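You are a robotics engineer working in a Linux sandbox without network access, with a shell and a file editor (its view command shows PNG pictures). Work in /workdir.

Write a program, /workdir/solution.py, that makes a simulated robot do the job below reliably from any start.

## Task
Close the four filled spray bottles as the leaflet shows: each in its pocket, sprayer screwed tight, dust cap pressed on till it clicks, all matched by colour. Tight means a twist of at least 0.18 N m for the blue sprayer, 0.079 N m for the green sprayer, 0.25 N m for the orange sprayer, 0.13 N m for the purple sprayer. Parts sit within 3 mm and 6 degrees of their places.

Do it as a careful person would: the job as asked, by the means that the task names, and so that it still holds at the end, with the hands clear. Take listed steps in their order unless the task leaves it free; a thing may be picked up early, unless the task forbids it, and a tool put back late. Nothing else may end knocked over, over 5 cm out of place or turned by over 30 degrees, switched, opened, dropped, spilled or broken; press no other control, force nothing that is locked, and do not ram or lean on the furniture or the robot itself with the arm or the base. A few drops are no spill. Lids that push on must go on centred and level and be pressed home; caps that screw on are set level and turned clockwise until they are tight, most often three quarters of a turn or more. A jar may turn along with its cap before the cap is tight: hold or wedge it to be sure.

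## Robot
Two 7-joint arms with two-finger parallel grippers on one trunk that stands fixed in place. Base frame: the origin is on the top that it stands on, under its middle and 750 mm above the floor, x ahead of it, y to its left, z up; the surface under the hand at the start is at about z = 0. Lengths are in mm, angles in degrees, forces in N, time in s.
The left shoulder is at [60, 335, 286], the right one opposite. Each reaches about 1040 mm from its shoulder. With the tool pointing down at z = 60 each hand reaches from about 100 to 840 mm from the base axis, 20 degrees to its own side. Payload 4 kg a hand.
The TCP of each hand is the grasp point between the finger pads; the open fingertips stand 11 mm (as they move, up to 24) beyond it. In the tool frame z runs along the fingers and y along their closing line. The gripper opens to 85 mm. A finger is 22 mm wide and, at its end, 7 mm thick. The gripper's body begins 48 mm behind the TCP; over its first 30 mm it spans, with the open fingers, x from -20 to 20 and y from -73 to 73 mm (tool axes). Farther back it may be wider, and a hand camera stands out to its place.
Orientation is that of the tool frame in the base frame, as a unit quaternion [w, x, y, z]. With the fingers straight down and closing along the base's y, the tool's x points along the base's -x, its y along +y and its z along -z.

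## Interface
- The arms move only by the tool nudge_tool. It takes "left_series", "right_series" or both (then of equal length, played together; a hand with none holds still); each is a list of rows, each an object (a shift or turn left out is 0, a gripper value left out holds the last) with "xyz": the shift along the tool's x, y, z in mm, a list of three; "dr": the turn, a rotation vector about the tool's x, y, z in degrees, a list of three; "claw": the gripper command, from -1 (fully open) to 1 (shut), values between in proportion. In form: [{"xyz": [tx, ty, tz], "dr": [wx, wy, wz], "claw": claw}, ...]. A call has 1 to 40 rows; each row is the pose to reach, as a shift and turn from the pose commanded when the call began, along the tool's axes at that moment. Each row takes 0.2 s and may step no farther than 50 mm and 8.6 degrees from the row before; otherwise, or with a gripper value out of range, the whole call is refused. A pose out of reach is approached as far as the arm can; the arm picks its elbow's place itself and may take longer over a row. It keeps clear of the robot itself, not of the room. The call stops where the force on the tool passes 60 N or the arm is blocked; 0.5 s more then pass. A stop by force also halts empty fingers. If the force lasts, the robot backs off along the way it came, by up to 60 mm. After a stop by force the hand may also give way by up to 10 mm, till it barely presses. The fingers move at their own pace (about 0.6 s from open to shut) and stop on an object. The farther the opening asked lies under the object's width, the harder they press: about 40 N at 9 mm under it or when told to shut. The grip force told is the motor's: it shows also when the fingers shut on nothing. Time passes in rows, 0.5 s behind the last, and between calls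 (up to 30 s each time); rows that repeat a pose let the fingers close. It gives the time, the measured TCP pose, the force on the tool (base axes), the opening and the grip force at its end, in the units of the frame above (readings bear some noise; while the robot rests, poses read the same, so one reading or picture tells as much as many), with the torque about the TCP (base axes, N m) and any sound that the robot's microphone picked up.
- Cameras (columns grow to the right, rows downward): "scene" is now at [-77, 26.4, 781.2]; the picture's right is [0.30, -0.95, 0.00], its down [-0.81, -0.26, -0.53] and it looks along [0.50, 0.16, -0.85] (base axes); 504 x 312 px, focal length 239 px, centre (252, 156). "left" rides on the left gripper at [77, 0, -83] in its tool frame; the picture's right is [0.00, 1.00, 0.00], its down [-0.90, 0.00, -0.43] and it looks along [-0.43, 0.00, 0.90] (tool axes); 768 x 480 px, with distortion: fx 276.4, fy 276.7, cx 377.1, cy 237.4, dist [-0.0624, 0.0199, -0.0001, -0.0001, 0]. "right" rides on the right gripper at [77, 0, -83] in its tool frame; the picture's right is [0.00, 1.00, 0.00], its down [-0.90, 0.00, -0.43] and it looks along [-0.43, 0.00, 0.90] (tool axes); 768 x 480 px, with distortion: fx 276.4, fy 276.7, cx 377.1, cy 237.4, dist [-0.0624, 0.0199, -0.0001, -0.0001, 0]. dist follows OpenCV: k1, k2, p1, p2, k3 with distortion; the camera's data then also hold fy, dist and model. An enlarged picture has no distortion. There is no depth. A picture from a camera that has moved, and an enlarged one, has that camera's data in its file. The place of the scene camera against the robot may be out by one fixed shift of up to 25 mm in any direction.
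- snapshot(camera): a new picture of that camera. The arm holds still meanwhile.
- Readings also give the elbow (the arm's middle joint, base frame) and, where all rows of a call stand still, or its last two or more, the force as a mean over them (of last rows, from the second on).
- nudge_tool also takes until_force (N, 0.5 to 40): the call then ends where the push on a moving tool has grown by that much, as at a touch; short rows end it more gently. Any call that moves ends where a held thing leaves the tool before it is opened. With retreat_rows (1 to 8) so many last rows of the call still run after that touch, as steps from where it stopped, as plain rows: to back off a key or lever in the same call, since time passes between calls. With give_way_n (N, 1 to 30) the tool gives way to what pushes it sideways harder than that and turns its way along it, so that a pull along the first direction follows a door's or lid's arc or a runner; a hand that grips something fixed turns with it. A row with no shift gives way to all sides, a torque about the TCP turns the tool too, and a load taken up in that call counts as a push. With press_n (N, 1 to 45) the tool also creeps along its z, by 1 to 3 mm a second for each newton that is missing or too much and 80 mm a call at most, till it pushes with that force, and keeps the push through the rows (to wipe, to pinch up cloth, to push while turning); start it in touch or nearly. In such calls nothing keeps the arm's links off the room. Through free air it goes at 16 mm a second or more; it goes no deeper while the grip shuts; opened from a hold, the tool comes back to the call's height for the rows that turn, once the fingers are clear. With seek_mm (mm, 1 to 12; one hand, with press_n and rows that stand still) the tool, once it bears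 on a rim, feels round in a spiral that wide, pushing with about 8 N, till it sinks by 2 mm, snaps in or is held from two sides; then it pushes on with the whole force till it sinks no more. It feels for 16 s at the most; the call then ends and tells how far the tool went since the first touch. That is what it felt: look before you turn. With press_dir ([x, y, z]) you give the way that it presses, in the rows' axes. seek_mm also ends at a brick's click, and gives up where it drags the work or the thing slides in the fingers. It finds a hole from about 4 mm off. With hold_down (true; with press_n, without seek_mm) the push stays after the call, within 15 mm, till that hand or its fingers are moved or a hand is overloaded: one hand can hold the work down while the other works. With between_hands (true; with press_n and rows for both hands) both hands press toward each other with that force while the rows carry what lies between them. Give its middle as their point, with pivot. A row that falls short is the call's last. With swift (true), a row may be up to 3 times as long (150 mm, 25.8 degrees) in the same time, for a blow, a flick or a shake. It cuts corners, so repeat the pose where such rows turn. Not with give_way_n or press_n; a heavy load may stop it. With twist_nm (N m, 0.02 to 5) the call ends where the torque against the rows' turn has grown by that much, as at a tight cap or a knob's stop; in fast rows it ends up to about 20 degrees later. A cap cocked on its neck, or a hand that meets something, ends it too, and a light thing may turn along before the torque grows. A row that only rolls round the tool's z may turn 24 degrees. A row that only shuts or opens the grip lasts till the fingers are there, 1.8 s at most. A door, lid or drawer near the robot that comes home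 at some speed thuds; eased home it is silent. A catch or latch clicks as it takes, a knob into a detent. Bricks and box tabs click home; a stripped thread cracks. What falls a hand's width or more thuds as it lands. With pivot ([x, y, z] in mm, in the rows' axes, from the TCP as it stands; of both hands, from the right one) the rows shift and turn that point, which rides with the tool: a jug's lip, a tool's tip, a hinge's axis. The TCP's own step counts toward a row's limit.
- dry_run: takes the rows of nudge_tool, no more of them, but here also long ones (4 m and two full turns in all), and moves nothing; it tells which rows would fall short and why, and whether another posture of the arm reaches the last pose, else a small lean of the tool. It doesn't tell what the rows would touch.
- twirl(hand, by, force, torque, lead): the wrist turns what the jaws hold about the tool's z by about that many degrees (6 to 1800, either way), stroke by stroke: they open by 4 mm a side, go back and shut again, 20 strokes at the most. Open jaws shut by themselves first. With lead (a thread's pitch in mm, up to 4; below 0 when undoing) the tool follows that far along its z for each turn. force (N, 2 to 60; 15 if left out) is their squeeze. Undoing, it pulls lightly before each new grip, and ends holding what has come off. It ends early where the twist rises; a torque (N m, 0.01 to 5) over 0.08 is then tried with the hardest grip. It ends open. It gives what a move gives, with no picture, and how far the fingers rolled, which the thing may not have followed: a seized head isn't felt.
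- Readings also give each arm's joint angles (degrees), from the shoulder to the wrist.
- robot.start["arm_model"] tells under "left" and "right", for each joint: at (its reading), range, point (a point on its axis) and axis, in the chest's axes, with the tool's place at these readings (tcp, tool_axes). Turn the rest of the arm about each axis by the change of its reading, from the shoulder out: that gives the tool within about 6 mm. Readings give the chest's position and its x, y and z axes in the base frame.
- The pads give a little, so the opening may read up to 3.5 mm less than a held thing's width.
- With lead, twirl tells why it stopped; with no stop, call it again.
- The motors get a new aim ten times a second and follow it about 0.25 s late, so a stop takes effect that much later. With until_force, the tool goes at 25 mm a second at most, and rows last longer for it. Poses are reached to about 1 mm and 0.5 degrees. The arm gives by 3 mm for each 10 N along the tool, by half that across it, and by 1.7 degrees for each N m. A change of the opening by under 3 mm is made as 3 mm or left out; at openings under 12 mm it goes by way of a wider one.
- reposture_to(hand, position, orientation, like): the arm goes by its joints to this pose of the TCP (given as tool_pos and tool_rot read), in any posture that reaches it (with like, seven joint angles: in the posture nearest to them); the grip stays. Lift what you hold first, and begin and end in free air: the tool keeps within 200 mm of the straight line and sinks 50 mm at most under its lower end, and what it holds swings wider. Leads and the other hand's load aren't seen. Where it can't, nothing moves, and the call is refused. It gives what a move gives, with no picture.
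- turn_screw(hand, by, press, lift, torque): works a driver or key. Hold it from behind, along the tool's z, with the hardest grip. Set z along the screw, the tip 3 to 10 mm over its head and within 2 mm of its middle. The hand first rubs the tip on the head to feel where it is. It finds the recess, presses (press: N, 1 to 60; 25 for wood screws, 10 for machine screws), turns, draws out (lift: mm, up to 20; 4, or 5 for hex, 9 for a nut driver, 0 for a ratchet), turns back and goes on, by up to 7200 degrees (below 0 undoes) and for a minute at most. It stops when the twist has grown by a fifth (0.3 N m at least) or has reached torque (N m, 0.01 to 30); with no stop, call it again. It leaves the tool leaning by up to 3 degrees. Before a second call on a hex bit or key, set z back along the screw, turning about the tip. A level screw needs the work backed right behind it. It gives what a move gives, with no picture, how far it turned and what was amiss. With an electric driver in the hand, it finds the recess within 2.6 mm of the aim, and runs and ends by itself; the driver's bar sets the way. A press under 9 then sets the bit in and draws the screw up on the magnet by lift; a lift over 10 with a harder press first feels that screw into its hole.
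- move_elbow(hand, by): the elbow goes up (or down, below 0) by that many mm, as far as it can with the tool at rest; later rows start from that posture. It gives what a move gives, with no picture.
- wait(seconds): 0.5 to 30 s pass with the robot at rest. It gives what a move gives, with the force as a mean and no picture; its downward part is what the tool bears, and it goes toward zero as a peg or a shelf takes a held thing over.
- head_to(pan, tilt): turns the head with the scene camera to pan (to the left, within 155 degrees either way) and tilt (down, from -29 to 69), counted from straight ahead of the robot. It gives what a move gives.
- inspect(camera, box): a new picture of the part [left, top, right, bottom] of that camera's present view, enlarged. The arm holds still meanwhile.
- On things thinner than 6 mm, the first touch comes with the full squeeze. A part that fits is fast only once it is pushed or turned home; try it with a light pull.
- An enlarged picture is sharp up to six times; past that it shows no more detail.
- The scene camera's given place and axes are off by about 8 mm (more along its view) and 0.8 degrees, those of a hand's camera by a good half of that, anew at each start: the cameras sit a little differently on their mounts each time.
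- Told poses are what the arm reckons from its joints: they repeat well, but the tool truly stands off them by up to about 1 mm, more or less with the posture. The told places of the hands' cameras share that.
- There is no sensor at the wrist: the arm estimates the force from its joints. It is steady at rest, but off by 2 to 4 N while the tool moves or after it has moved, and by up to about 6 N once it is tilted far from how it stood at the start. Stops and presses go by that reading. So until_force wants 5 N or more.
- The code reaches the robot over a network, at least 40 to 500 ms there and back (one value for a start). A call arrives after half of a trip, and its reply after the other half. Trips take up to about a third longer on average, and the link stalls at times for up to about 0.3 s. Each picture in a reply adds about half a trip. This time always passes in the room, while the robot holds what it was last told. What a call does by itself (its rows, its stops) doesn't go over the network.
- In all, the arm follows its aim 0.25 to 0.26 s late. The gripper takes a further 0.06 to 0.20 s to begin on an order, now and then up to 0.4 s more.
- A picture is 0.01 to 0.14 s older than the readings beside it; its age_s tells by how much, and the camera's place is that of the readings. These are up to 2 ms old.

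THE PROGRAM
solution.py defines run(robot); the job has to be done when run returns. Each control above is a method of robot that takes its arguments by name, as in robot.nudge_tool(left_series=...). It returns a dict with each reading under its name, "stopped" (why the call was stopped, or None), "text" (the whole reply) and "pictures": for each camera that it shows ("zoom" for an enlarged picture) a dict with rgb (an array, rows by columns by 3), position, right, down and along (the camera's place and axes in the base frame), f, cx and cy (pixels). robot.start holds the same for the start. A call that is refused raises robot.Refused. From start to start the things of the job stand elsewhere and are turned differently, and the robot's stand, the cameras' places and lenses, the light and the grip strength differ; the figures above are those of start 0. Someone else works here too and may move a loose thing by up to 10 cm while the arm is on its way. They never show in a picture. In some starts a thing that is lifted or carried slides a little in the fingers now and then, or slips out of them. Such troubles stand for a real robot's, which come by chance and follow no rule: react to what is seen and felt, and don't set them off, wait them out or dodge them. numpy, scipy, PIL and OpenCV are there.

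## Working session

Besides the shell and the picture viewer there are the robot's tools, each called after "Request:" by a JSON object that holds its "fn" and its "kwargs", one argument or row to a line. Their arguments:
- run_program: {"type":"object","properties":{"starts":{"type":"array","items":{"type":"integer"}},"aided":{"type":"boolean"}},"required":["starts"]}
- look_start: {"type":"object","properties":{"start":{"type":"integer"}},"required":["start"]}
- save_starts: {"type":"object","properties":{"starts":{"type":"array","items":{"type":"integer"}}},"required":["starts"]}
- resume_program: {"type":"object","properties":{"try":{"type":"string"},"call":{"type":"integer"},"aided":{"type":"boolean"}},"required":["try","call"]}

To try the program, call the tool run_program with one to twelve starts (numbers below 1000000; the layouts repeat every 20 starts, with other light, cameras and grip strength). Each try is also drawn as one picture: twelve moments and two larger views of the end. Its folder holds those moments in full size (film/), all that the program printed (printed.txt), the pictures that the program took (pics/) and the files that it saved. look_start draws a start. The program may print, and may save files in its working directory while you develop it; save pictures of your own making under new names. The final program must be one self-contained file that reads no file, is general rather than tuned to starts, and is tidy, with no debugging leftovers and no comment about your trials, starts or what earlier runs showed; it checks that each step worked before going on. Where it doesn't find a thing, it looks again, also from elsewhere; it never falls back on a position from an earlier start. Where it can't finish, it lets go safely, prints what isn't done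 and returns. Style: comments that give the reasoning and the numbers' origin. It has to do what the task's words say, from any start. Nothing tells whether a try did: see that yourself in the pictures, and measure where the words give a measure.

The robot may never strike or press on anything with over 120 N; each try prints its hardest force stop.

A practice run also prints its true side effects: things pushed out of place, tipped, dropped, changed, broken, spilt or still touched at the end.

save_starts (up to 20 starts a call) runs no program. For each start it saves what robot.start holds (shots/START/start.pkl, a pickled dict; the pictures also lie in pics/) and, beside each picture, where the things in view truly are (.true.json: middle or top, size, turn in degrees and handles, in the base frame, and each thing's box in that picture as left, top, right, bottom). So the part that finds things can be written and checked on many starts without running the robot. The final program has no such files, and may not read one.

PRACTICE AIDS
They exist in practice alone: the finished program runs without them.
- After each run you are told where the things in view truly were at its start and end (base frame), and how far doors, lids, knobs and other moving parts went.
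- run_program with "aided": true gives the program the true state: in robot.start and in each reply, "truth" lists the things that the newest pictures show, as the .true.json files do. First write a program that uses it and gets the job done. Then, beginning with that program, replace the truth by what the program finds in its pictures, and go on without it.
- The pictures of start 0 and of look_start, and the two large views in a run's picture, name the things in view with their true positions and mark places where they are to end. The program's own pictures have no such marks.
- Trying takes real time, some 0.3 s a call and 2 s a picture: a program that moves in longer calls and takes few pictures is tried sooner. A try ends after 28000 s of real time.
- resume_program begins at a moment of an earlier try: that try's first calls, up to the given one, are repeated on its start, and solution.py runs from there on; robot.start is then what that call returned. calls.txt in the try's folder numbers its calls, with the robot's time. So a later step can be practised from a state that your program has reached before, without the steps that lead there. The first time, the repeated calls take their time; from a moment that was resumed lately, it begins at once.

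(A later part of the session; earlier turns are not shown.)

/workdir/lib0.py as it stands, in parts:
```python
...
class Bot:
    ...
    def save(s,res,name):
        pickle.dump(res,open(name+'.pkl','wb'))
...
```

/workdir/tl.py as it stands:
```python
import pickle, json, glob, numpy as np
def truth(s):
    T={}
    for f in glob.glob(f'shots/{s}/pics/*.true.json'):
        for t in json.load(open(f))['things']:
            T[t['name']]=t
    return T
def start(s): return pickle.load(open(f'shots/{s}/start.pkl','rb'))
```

```bash
cd /workdir; python3 -c "
from tl import *
import json
for s in range(20):
    T=truth(s)
    print(s, [(k[:14],v['centre'],v.get('yaw')) for k,v in T.items() if 'sprayer' in k and 'button' not in k or 'block' in k or 'rack' in k or 'filled' in k])
st=start(0)
print(json.dumps(st['arm_model']))
print([k for k in st])
"
```

```text
0 [('blue sprayer', [308.0, 376.0, 57.0], -80.0), ('green sprayer', [406.0, 393.0, 57.0], -80.0), ('orange sprayer', [259.0, 367.0, 57.0], -80.0), ('purple sprayer', [357.0, 384.0, 57.0], -80.0), ('filled bottle ', [350.0, 48.0, 6.0], -86.0)]
1 [('blue sprayer', [249.0, 453.0, 57.0], -102.0), ('green sprayer', [347.0, 433.0, 57.0], -102.0), ('orange sprayer', [201.0, 464.0, 57.0], -102.0), ('purple sprayer', [298.0, 443.0, 57.0], -102.0), ('sprayer', [660.0, 589.0, 52.0], -102.0)]
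2 [('blue sprayer', [315.0, 388.0, 57.0], -83.0), ('green sprayer', [415.0, 400.0, 57.0], -83.0), ('orange sprayer', [266.0, 382.0, 57.0], -83.0), ('purple sprayer', [365.0, 394.0, 57.0], -83.0), ('filled bottle ', [383.0, 37.0, 6.0], -78.0)]
3 [('green sprayer', [308.0, 470.0, 57.0], -74.0), ('filled bottle ', [256.0, 83.0, 6.0], -105.0)]
4 [('blue sprayer', [259.0, 459.0, 57.0], -84.0), ('green sprayer', [358.0, 469.0, 57.0], -84.0), ('orange sprayer', [209.0, 454.0, 57.0], -84.0), ('purple sprayer', [309.0, 464.0, 57.0], -84.0)]
5 [('blue sprayer', [316.0, 380.0, 57.0], -78.0), ('green sprayer', [413.0, 401.0, 57.0], -78.0), ('orange sprayer', [267.0, 369.0, 57.0], -78.0), ('purple sprayer', [364.0, 390.0, 57.0], -78.0), ('filled bottle ', [348.0, 22.0, 6.0], -84.0)]
6 [('blue sprayer', [265.0, 404.0, 57.0], -76.0), ('green sprayer', [363.0, 428.0, 57.0], -76.0), ('orange sprayer', [217.0, 393.0, 57.0], -76.0), ('purple sprayer', [314.0, 416.0, 57.0], -76.0), ('filled bottle ', [330.0, 59.0, 6.0], -91.0), ('sprayer rack', [284.0, 434.0, 43.0], -76.0)]
7 [('blue sprayer', [310.0, 439.0, 57.0], -72.0), ('green sprayer', [405.0, 471.0, 57.0], -72.0), ('orange sprayer', [263.0, 423.0, 57.0], -72.0), ('purple sprayer', [358.0, 455.0, 57.0], -72.0)]
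8 [('blue sprayer', [287.0, 451.0, 57.0], -99.0), ('green sprayer', [386.0, 435.0, 57.0], -99.0), ('orange sprayer', [238.0, 459.0, 57.0], -99.0), ('purple sprayer', [336.0, 443.0, 57.0], -99.0)]
9 [('blue sprayer', [297.0, 451.0, 57.0], -97.0), ('green sprayer', [396.0, 438.0, 57.0], -97.0), ('orange sprayer', [247.0, 457.0, 57.0], -97.0), ('purple sprayer', [346.0, 444.0, 57.0], -97.0), ('filled bottle ', [382.0, 89.0, 6.0], -84.0), ('sprayer rack', [325.0, 472.0, 43.0], -97.0)]
10 [('blue sprayer', [267.0, 413.0, 57.0], -87.0), ('green sprayer', [367.0, 418.0, 57.0], -87.0), ('orange sprayer', [218.0, 410.0, 57.0], -87.0), ('purple sprayer', [317.0, 415.0, 57.0], -87.0), ('filled bottle ', [294.0, 51.0, 6.0], -89.0)]
11 [('blue sprayer', [281.0, 374.0, 57.0], -86.0), ('green sprayer', [380.0, 382.0, 57.0], -86.0), ('orange sprayer', [231.0, 370.0, 57.0], -86.0), ('purple sprayer', [330.0, 378.0, 57.0], -86.0), ('filled bottle ', [376.0, 38.0, 6.0], -88.0)]
12 [('blue sprayer', [312.0, 420.0, 57.0], -93.0), ('green sprayer', [412.0, 415.0, 57.0], -93.0), ('orange sprayer', [262.0, 423.0, 57.0], -93.0), ('purple sprayer', [362.0, 418.0, 57.0], -93.0)]
13 [('blue sprayer', [287.0, 451.0, 57.0], -97.0), ('green sprayer', [386.0, 438.0, 57.0], -97.0), ('orange sprayer', [237.0, 458.0, 57.0], -97.0), ('purple sprayer', [336.0, 445.0, 57.0], -97.0), ('sprayer rack', [315.0, 473.0, 43.0], -97.0)]
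14 [('blue sprayer', [195.0, 411.0, 57.0], -94.0), ('green sprayer', [295.0, 404.0, 57.0], -94.0), ('purple sprayer', [245.0, 408.0, 57.0], -94.0), ('filled bottle ', [278.0, 26.0, 6.0], -91.0)]
15 [('blue sprayer', [321.0, 373.0, 57.0], -85.0), ('green sprayer', [421.0, 381.0, 57.0], -85.0), ('orange sprayer', [271.0, 369.0, 57.0], -85.0), ('purple sprayer', [371.0, 377.0, 57.0], -85.0)]
16 [('blue sprayer', [227.0, 352.0, 57.0], -106.0), ('green sprayer', [323.0, 325.0, 57.0], -106.0), ('orange sprayer', [179.0, 365.0, 57.0], -106.0), ('purple sprayer', [275.0, 338.0, 57.0], -106.0), ('filled bottle ', [331.0, 1.0, 6.0], -93.0), ('capping block', [252.0, 170.0, 15.0], -90.0)]
17 [('blue sprayer', [297.0, 408.0, 57.0], -95.0), ('green sprayer', [396.0, 400.0, 57.0], -95.0), ('orange sprayer', [247.0, 412.0, 57.0], -95.0), ('purple sprayer', [347.0, 404.0, 57.0], -95.0), ('filled bottle ', [389.0, 41.0, 6.0], -80.0)]
18 [('blue sprayer', [194.0, 433.0, 57.0], -82.0), ('green sprayer', [293.0, 446.0, 57.0], -82.0), ('purple sprayer', [244.0, 439.0, 57.0], -82.0)]
19 [('blue sprayer', [265.0, 370.0, 57.0], -91.0), ('green sprayer', [365.0, 368.0, 57.0], -91.0), ('orange sprayer', [215.0, 371.0, 57.0], -91.0), ('purple sprayer', [315.0, 369.0, 57.0], -91.0)]
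{"left": {"at": [5.09, 7.31, 37.49, 88.33, -4.48, 85.88, -147.56], "range": [[-175.0, 175.0], [-126.0, 126.0], [-175.0, 175.0], [2.0, 145.0], [-175.0, 175.0], [-117.0, 117.0], [-175.0, 175.0]], "point": [[60.0, 330.0, -128.3], [60.5, 335.4, 0.0], [87.7, 339.3, 208.7], [117.8, 331.6, 416.9], [296.5, 437.9, 401.4], [385.7, 494.5, 393.7], [385.8, 494.3, 226.3]], "axis": [[0.0, 0.0, -1.0], [0.0887, 0.9961, 0.0], [0.1268, -0.0113, 0.9919], [-0.5309, 0.8439, 0.0775], [0.8412, 0.5358, -0.0721], [-0.5373, 0.8434, -0.0004], [0.0, -0.0005, -1.0]], "slides": [false, false, false, false, false, false, false], "tcp": [385.8, 494.2, 84.2], "tool_axes": [[-1.0, -0.0009, 0.0], [-0.0009, 1.0, -0.0005], [0.0, -0.0005, -1.0]]}, "right": {"at": [51.48, 26.82, 1.58, 78.54, -0.73, 74.6, 130.16], "range": [[-175.0, 175.0], [-126.0, 126.0], [-175.0, 175.0], [2.0, 145.0], [-175.0, 175.0], [-117.0, 117.0], [-175.0, 175.0]], "point": [[60.0, -330.0, -128.3], [64.2, -333.3, 0.0], [128.3, -263.1, 187.8], [182.5, -184.7, 375.5], [307.2, -26.9, 320.2], [372.9, 51.3, 292.2], [372.9, 51.5, 124.7]], "axis": [[0.0, 0.0, 1.0], [-0.7824, 0.6228, 0.0], [-0.281, -0.353, -0.8925], [-0.7668, 0.6418, -0.0124], [-0.6215, -0.7374, 0.2646], [-0.7646, 0.6445, 0.0], [-0.0007, -0.0007, 1.0]], "slides": [false, false, false, false, false, false, false], "tcp": [373.0, 51.6, -17.3], "tool_axes": [[-1.0, -0.0007, -0.0007], [-0.0007, 1.0, 0.0007], [0.0007, 0.0007, -1.0]]}}
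['stopped', 'text', 'time', 'left_tool_pos', 'left_tool_rot', 'left_force', 'left_wrist_torque', 'left_grip_width', 'left_gripper_force', 'left_joint angles', 'left_elbow', 'right_tool_pos', 'right_tool_rot', 'right_force', 'right_wrist_torque', 'right_grip_width', 'right_gripper_force', 'right_joint angles', 'right_elbow', 'chest position', 'chest axes', 'head pan, tilt', 'pictures', 'arm_model']
```

```bash
cd /workdir; ls runs/*/ | head -150; cat mont.py m2.py; cat runs/013_start0/calls.txt | head -30
```

```text
runs/002_start3/:
pics

runs/003_start0/:
a.pkl
b.pkl
c.pkl
calls.txt
d.pkl
e.pkl
f.pkl
film
film.png
g.pkl
h.pkl
i.pkl
j.pkl
k.pkl
l.pkl
pics
printed.txt
solution.py

runs/004_start0/:
c.pkl
c2.pkl
calls.txt
d.pkl
d2.pkl
d3.pkl
e.pkl
f.pkl
film
film.png
g.pkl
h.pkl
pics
printed.txt
solution.py

runs/005_start0/:
a0.pkl
a1.pkl
a2.pkl
a3.pkl
a4.pkl
b0.pkl
b1.pkl
b2.pkl
b3.pkl
b4.pkl
b5.pkl
calls.txt
film
film.png
pics
printed.txt
solution.py

runs/006_start0/:
c0.pkl
c1.pkl
c2.pkl
calls.txt
d0.pkl
d1.pkl
d2.pkl
d3.pkl
film
film.png
pics
printed.txt
solution.py

runs/007_start0/:
calls.txt
d0.pkl
d1.pkl
d2.pkl
d3.pkl
d4.pkl
d5.pkl
d6.pkl
d7.pkl
d8.pkl
d9.pkl
film
film.png
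pics
printed.txt
solution.py

runs/008_start0/:
a.pkl
b.pkl
calls.txt
film
film.png
pics
printed.txt
solution.py

runs/009_start0/:
a.pkl
b.pkl
calls.txt
d0.pkl
d1.pkl
d10.pkl
d11.pkl
d12.pkl
d13.pkl
d14.pkl
d15.pkl
d2.pkl
d3.pkl
d4.pkl
d5.pkl
d6.pkl
d7.pkl
d8.pkl
d9.pkl
film
film.png
pics
printed.txt
solution.py

runs/010_start0/:
calls.txt
d0.pkl
d1.pkl
d2.pkl
d3.pkl
d4.pkl
d5.pkl
d6.pkl
d7.pkl
d8.pkl
film
film.png
pics
printed.txt
solution.py

runs/011_start0/:
calls.txt
d.pkl
film
film.png
import sys,pickle,numpy as np,cv2
from PIL import Image
def L(f):
    if f.endswith('.png'): return np.array(Image.open(f).convert('RGB'))
    r=pickle.load(open(f+'.pkl','rb'))
    return (list(r['pictures'].values())[0] if 'pictures' in r else r)['rgb']
def mont(ims,cols=2,out='pics/m.png',size=(768,480)):
    ims=[cv2.resize(np.ascontiguousarray(i),size,interpolation=cv2.INTER_AREA) for i in ims]
    while len(ims)%cols: ims.append(ims[0]*0)
    Image.fromarray(np.vstack([np.hstack(ims[i:i+cols]) for i in range(0,len(ims),cols)])).save(out)
if __name__=='__main__':
    d=sys.argv[1]; ims=[L(d+'/'+n)[::-1,::-1] for n in sys.argv[2:]]
    mont(ims,2 if len(ims)<=4 else 3,size=(768,480) if len(ims)<=4 else (576,360))
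from m1 import *
x=np.load('calib0.npy')
def ortho(p,ax,z0,z1,half=25,S=8,x=x):
    c=Cam(p,x); d=np.array(ax)-c.c[:2]; d/=np.linalg.norm(d); u=np.array([d[1],-d[0]])
    Z,U=np.meshgrid(np.arange(z1,z0,-1/S),np.arange(-half,half,1/S),indexing='ij')
    P=np.c_[ax[0]+U.ravel()*u[0],ax[1]+U.ravel()*u[1],Z.ravel()]
    uv=c.proj(P).reshape(Z.shape+(2,)).astype(np.float32)
    im=cv2.remap(p['rgb'],uv[...,0],uv[...,1],cv2.INTER_CUBIC)
    im=np.clip(im*1.5,0,255).astype(np.uint8)
    for z in range(int(np.ceil(z0/5)*5),int(z1),5):
        y=int((z1-z)*S); cv2.line(im,(0,y),(25,y),(255,255,0),1); cv2.putText(im,str(z),(27,y+4),0,.4,(255,255,0))
    for k in range(-20,21,5):
        xx=int((k+half)*S); cv2.line(im,(xx,0),(xx,15),(255,255,0),1); cv2.line(im,(xx,im.shape[0]-15),(xx,im.shape[0]),(255,255,0),1)
    print('elev',np.degrees(np.arctan2(c.c[2]-(z0+z1)/2,np.linalg.norm(c.c[:2]-ax))).round(),'u',u.round(2),'dist',np.linalg.norm(c.c[:2]-ax).round())
    return im
if __name__=='__main__':
    p=L('runs/005_start0/b5.pkl');p4=L('runs/005_start0/b4.pkl')
    ims=[ortho(p,[339.5,258.4],25,135),ortho(p,[357,384],25,135),ortho(p,[348,434],25,135),ortho(p4,[339.7,257.7],115,225)]
    Image.fromarray(np.hstack(ims)).save('pics/m.png')
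1 1.9 s nudge_tool
2 6.2 s nudge_tool
3 9.8 s nudge_tool
4 10.0 s snapshot
5 13.7 s nudge_tool
6 13.9 s snapshot
7 17.6 s nudge_tool
8 17.9 s snapshot
9 19.9 s nudge_tool
10 21.6 s nudge_tool
11 25.1 s nudge_tool
12 25.4 s snapshot
13 29.1 s nudge_tool
14 29.4 s snapshot
```

```bash
cd /workdir; python3 mont.py runs/005_start0 a0 a1 a2 a3 a4 b0 b2 b4 b5; cp pics/m.png pics/m1.png; python3 mont.py runs/003_start0 c d e g
```

```text
(no output)
```

View /workdir/pics/m1.png

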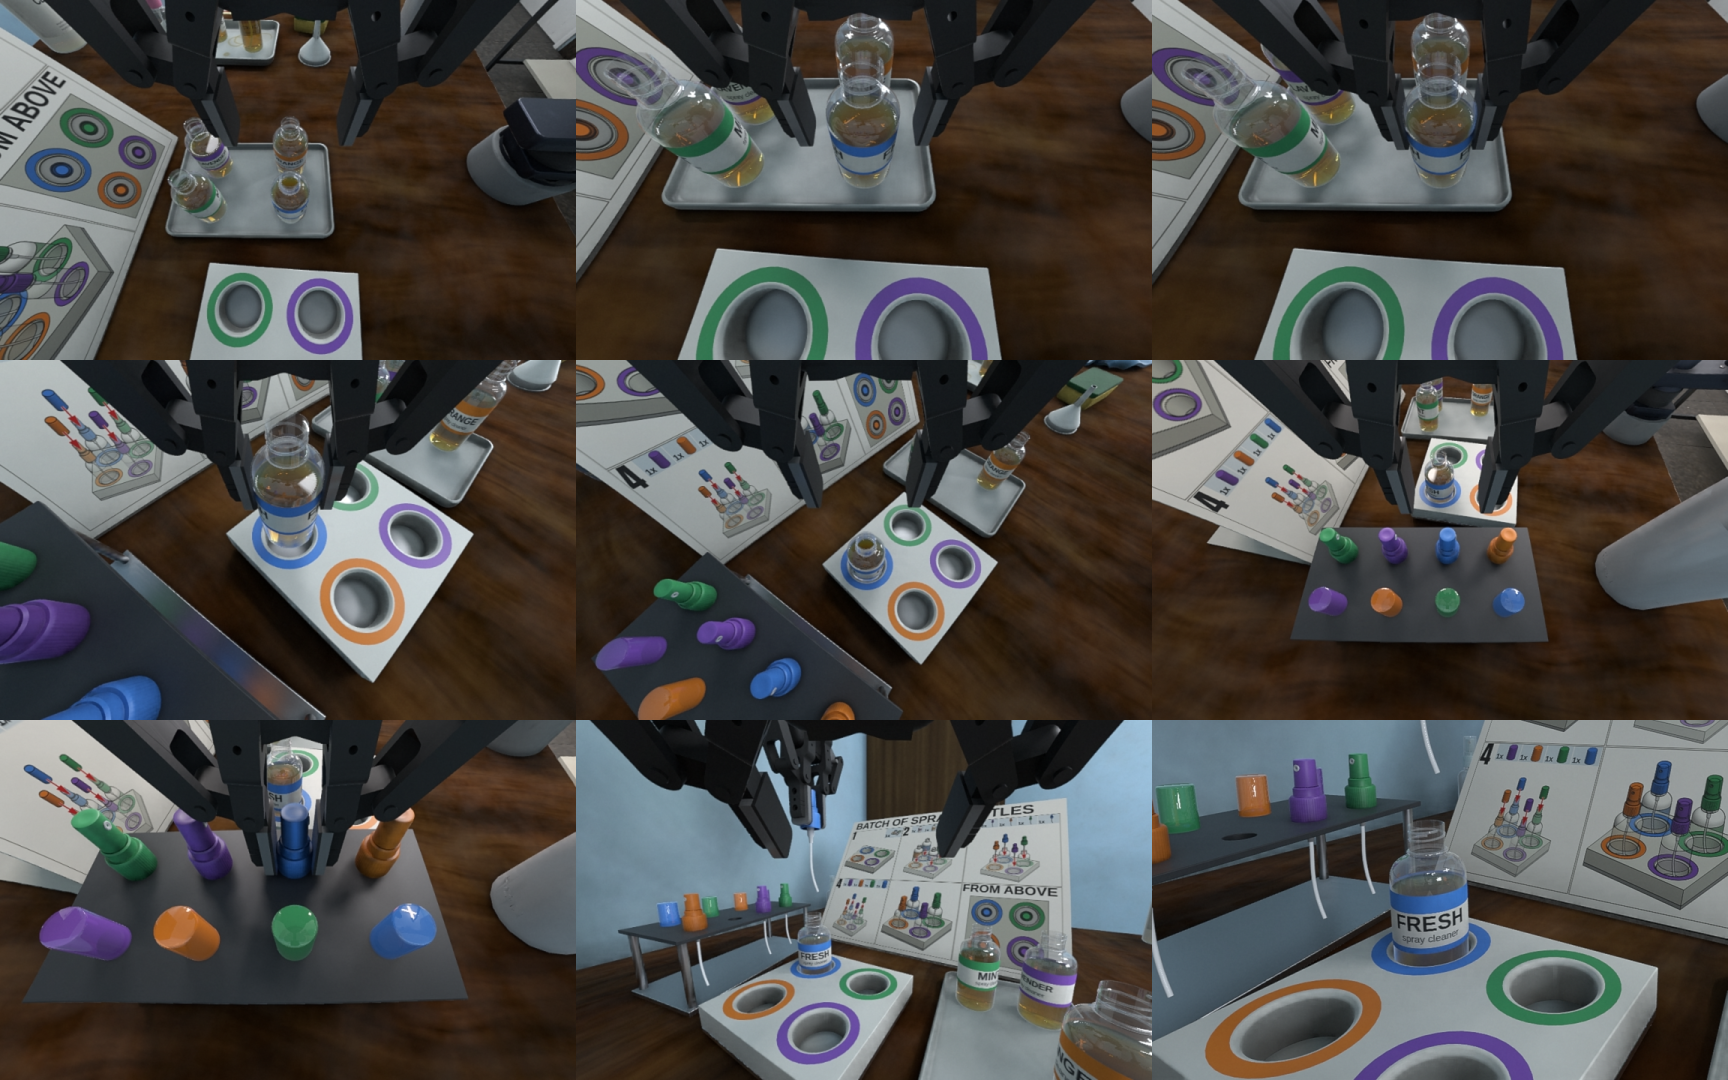

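View /workdir/pics/m.png

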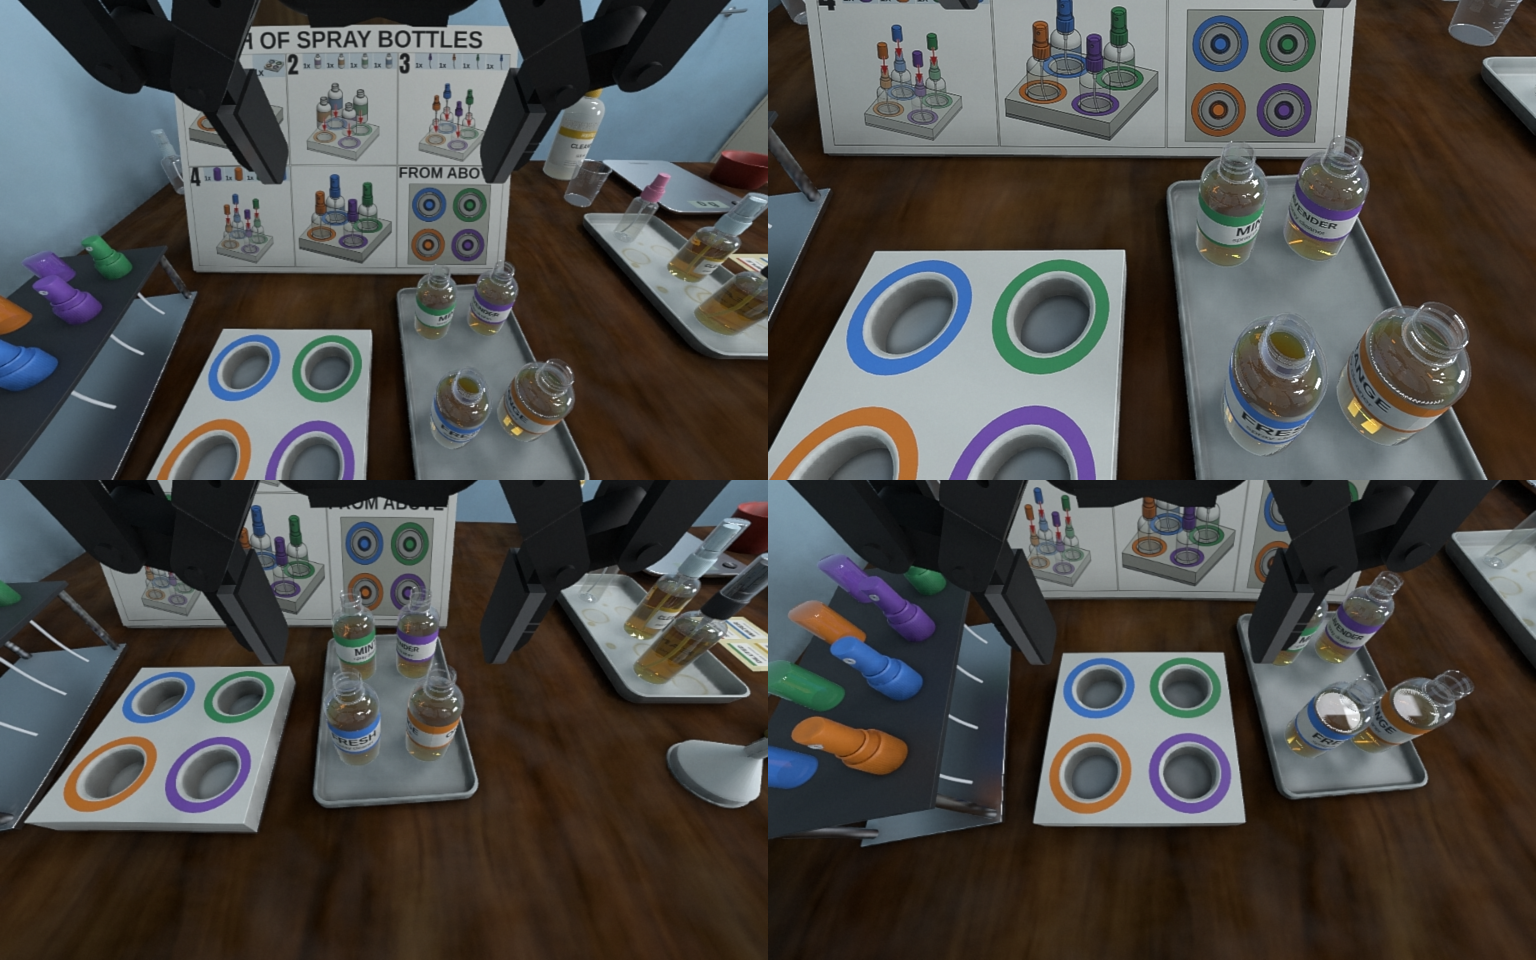

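```bash
cd /workdir; python3 lay.py; python3 - <<'E'
from tl import *
import cv2, numpy as np
from PIL import Image
ims=[start(s)['pictures']['scene']['rgb'] for s in range(20)]
Image.fromarray(np.vstack([np.hstack(ims[i:i+4]) for i in range(0,20,4)])).save('pics/m.png')
for s in range(20):
    T=truth(s)
    print(s,[(k,v['centre'],v.get('yaw'),v.get('size')) for k,v in T.items() if not any(q in k for q in ('sprayer','cleaner bottle','dust cap','filled'))])
E
```

```text
0 block [312. 232.] 0 rack [328. 405.] 10.0 tray [350.  48.] | pockets L 224.0 323.0 R 672.0 | rack L 201.0 R 730.0 847.0
1 block [220. 262.] -37 rack [279. 473.] -12.0 tray [308.  82.] | pockets L 77.0 276.0 R 663.0 | rack L 191.0 R 811.0 869.0
2 block [272. 340.] 88 rack [337. 416.] 7.0 tray [384.  36.] | pockets L 203.0 238.0 R 764.0 | rack L 211.0 R 746.0 859.0
3 block [188. 277.] 77 rack [229. 473.] 16.0 tray [256.  82.] | pockets L 93.0 231.0 R 704.0 | rack L 140.0 R 771.0 885.0
4 block [286. 242.] 37 rack [281. 486.] 6.0 tray [337.  88.] | pockets L 177.0 298.0 R 677.0 | rack L 191.0 R 803.0 903.0
5 block [292. 234.] 1 rack [335. 409.] 12.0 tray [348.  22.] | pockets L 206.0 302.0 R 663.0 | rack L 209.0 R 734.0 856.0
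6 block [280. 256.] -52 rack [284. 435.] 14.0 tray [330.  59.] | pockets L 192.0 295.0 R 702.0 | rack L 167.0 R 744.0 862.0
7 block [301. 303.] 51 rack [326. 471.] 18.0 tray [375.  68.] | pockets L 215.0 291.0 R 745.0 | rack L 221.0 R 785.0 914.0
8 block [304. 273.] -22 rack [316. 472.] -9.0 tray [361.  99.] | pockets L 211.0 305.0 R 720.0 | rack L 217.0 R 813.0 885.0
9 block [302. 260.] 1 rack [325. 472.] -7.0 tray [382.  88.] | pockets L 207.0 302.0 R 693.0 | rack L 223.0 R 813.0 891.0
10 block [246. 232.] 0 rack [291. 439.] 3.0 tray [294.  50.] | pockets L 163.0 265.0 R 645.0 | rack L 174.0 R 762.0 859.0
11 block [318. 265.] -92 rack [304. 401.] 4.0 tray [376.  38.] | pockets L 203.0 343.0 R 808.0 | rack L 174.0 R 726.0 829.0
12 block [306. 173.] 1 rack [338. 444.] -3.0 tray [353.  34.] | pockets L 217.0 347.0 R 637.0 | rack L 220.0 R 784.0 875.0
13 block [396. 198.] 0 rack [315. 473.] -7.0 tray [358. 105.] | pockets L 218.0 481.0 R 697.0 | rack L 215.0 R 812.0 888.0
14 block [188. 255.] 0 rack [222. 434.] -4.0 tray [278.  26.] | pockets L 99.0 204.0 R 651.0 | rack L 117.0 R 754.0 824.0
15 block [347. 255.] 101 rack [344. 400.] 5.0 tray [349.  25.] | pockets L 212.0 494.0 R 733.0 | rack L 214.0 R 735.0 845.0
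16 block [310. 338.] -98 rack [258. 369.] -16.0 tray [330.   1.] | pockets L 211.0 311.0 R 761.0 | rack L 123.0 R 707.0 760.0
17 block [350. 186.] 179 rack [324. 431.] -5.0 tray [390.  41.] | pockets L 217.0 473.0 R 653.0 | rack L 202.0 R 771.0 855.0
18 block [237. 254.] 38 rack [215. 461.] 8.0 tray [281.  88.] | pockets L 125.0 252.0 R 673.0 | rack L 124.0 R 765.0 861.0
19 block [322. 352.] 99 rack [290. 394.] -1.0 tray [299.  -8.] | pockets L 209.0 371.0 R 820.0 | rack L 159.0 R 723.0 813.0
0 []
1 [('white spray button', [660.0, 589.0, 109.0], None, None), ('green pump head', [747.0, 499.0, 160.0], None, None)]
2 []
3 [('capping leaflet', [561.0, 129.0, 133.0], -105.0, [420.0, 193.0, 265.0]), ('green pump head', [679.0, 502.0, 160.0], None, None), ('green pump swivel', [678.0, 499.0, 136.0], None, None), ('black spray button', [295.0, -198.0, 113.0], None, None), ('pink spray button', [452.0, -195.0, 106.0], None, None), ('white spray button', [648.0, 596.0, 109.0], None, None)]
4 []
5 []
6 []
7 []
8 []
9 [('black spray button', [395.0, -198.0, 113.0], None, None)]
10 []
11 []
12 []
13 []
14 [('black spray button', [295.0, -248.0, 113.0], None, None)]
15 []
16 [('capping block', [252.0, 170.0, 15.0], -90.0, [150.0, 150.0, 30.0]), ('capping leaflet', [599.0, 124.0, 133.0], -89.0, [420.0, 193.0, 265.0])]
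17 []
18 [('capping leaflet', [524.0, 158.0, 133.0], -83.0, [420.0, 193.0, 265.0]), ('black spray button', [295.0, -198.0, 113.0], None, None), ('pink spray button', [452.0, -195.0, 106.0], None, None)]
19 []
```

View /workdir/pics/m.png

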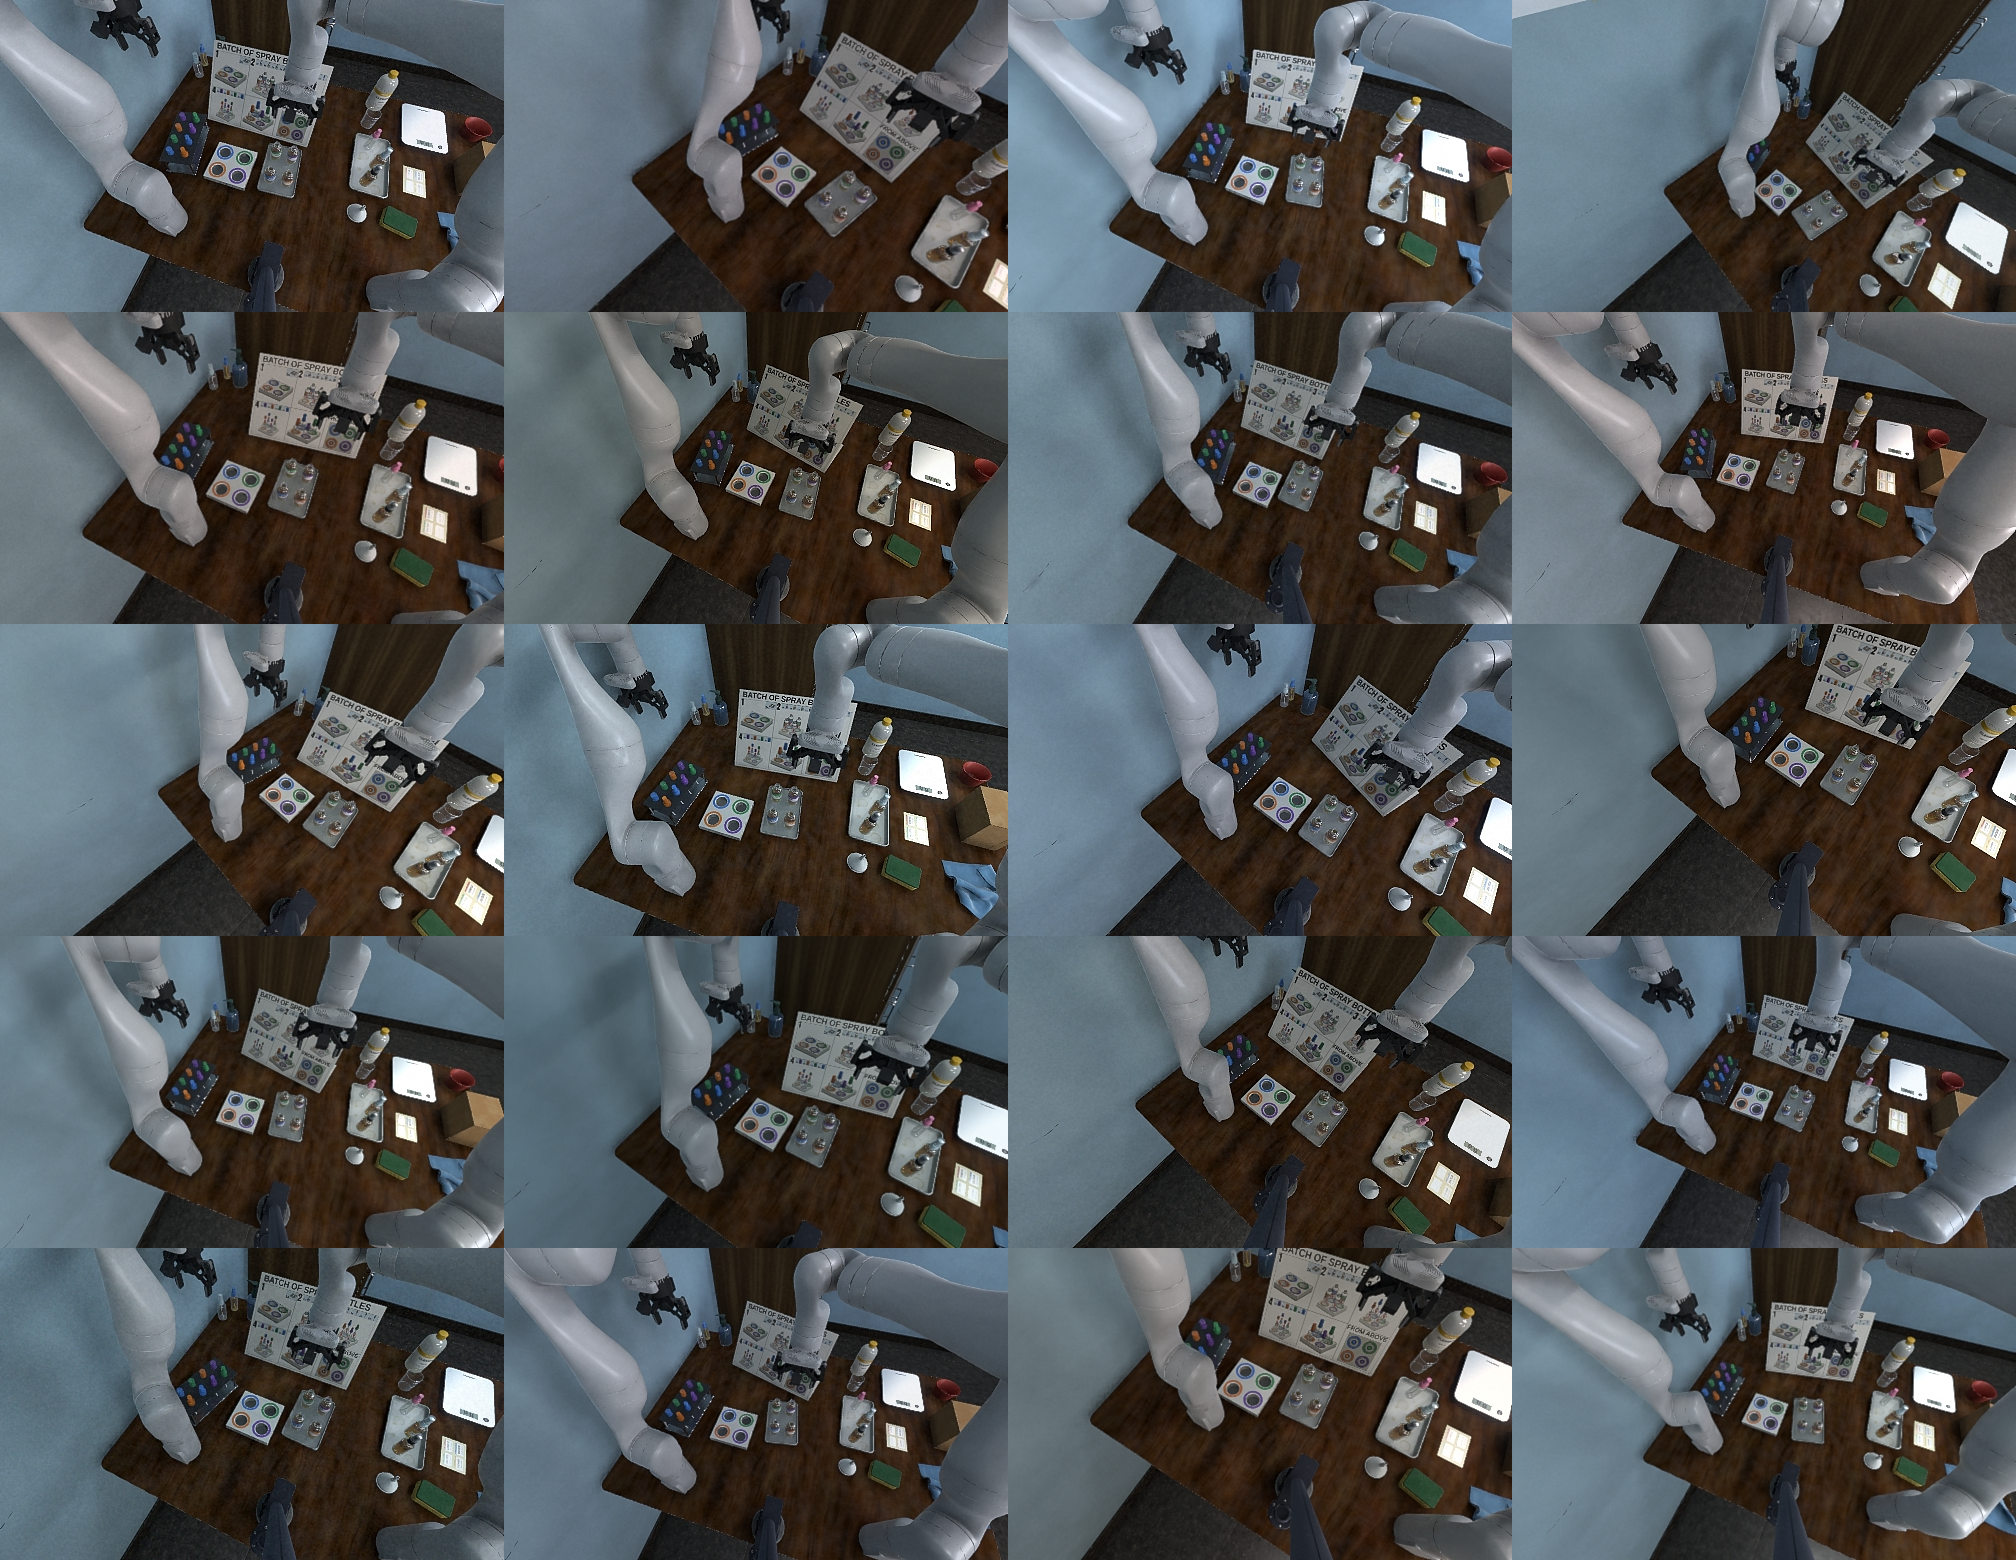

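```bash
cd /workdir; mkdir -p src; cat > src/motion.py <<'E'
import cv2
import numpy as np
from scipy.ndimage import map_coordinates
from scipy.optimize import least_squares
from scipy.spatial.transform import Rotation

UP = np.array([0.0, 0.0, 1.0])
SHOULDER = {"left": np.array([60.0, 335.0, 286.0]), "right": np.array([60.0, -335.0, 286.0])}


def wrap(angle):
    return (angle + 180.0) % 360.0 - 180.0


def bearing(v):
    return float(np.degrees(np.arctan2(v[1], v[0])))


def toward(angle):
    return np.array([np.cos(np.radians(angle)), np.sin(np.radians(angle)), 0.0])


def at(xy, z):
    return np.array([xy[0], xy[1], z], float)


def frame(heading, lean=0.0):
    """Tool axes with the camera toward `heading` and the wrist leaned that way too."""
    out, c, s = toward(heading), np.cos(np.radians(lean)), np.sin(np.radians(lean))
    x, z = c * out - s * UP, -s * out - c * UP
    return np.column_stack([x, np.cross(z, x), z])


def claw(width):
    return float(np.clip(1.0 - 2.0 * width / 85.0, -1.0, 1.0))


class Arm:
    def __init__(self, robot, side, readings):
        self.robot, self.side, self.readings = robot, side, readings

    def read(self, name):
        return np.array(self.readings[f"{self.side}_{name}"], float)

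    @property
    def pos(self):
        return self.read("tool_pos")

    @property
    def rot(self):
        return Rotation.from_quat(np.roll(self.read("tool_rot"), -1)).as_matrix()

    @property
    def width(self):
        return float(self.read("grip_width"))

    @property
    def lean(self):
        return float(np.degrees(np.arcsin(-self.rot[2, 0])))

    @property
    def heading(self):
        roll = self.read("joint angles")[6] * (1 if self.side == "right" else -1)
        near = bearing(self.pos - SHOULDER[self.side]) + roll
        return near + wrap(bearing(self.rot[:, 0]) - near)

    def play(self, rows, **options):
        reply = self.robot.nudge_tool(**{f"{self.side}_series": rows}, **options)
        self.readings.update(reply)
        LOG(self, rows, options, reply)
        return reply

    def grip(self, width):
        self.play([{"claw": claw(width)}])
        return self.width

    def shift(self, by, rows=1, hold=0, **options):
        d = self.rot.T @ np.asarray(by, float)
        steps = list(range(1, rows + 1)) + [rows] * hold
        return self.play([{"xyz": (d * k / rows).tolist()} for k in steps], **options)

    def go(self, pos, heading=None, lean=None, width=None, step=40.0, hold=1, **options):
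        pos = np.asarray(pos, float)
        goal = np.array([self.heading if heading is None else heading, self.lean if lean is None else lean])
        while True:
            p0, r0, a0 = self.pos, self.rot, np.array([self.heading, self.lean])
            turn = np.linalg.norm(goal - a0)
            n = max(1, int(np.ceil(np.linalg.norm(pos - p0) / step)), int(np.ceil(turn / 7.5)))
            most = 36 if turn < 160 else min(36, int(n * 160 / turn))
            rows = []
            for k in range(1, min(n, most) + 1):
                dr = Rotation.from_matrix(r0.T @ frame(*(a0 + (goal - a0) * k / n))).as_rotvec(degrees=True)
                rows.append({"xyz": (r0.T @ (pos - p0) * k / n).tolist(), "dr": dr.tolist()})
                if width is not None:
                    rows[-1]["claw"] = claw(width)
            reply = self.play(rows + rows[-1:] * (hold if n <= most else 0), **options)
            if n <= most or reply["stopped"]:
                return reply
E
cat > src/dev.py <<'E'

import pickle
def LOG(arm, rows, options, reply):
    s=arm.side
    extra=[l for l in reply['text'].split('\n') if l and not l.startswith(('left_','right_','chest','head','time','left joints','right joints'))]
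    print(f"  [{reply['time']:.0f}] {s[0]} n{len(rows)}", options or '', reply[s+'_tool_pos'], 'h%.0f l%.0f'%(arm.heading,arm.lean), 'j7',reply[s+'_joint angles'][6],'F',reply[s+'_force'],'Tz',reply[s+'_wrist_torque'][2],'w',reply[s+'_grip_width'], extra or '')
NPIC=[0]
def keep(reply, arm, name):
    NPIC[0]+=1
    p=dict(list(reply['pictures'].values())[0]); p['truth']=reply.get('truth'); p['tool']=(arm.pos,arm.rot,arm.width); p['side']=arm.side
    p['rgb']=cv2.imencode('.png',p['rgb'])[1]
    pickle.dump(p,open(f'{NPIC[0]:03d}_{name}.pkl','wb'))
def true(reply):
    return {t['name']:t for t in reply.get('truth') or []}
E
cat > src/x_survey.py <<'E'

def run(robot):
    rd=dict(robot.start); L=Arm(robot,'left',rd); R=Arm(robot,'right',rd)
    R.go([310,130,320],180,0,hold=2)
    keep(robot.snapshot(camera='right'),R,'rs')
    R.go([330,-50,330],180,0)
    L.go([320,430,330],None,0)
    L.go([320,430,280],0,0,hold=2)
    keep(robot.snapshot(camera='left'),L,'ls')
E
cat src/motion.py src/dev.py src/x_survey.py > solution.py
```

```text
(no output)
```

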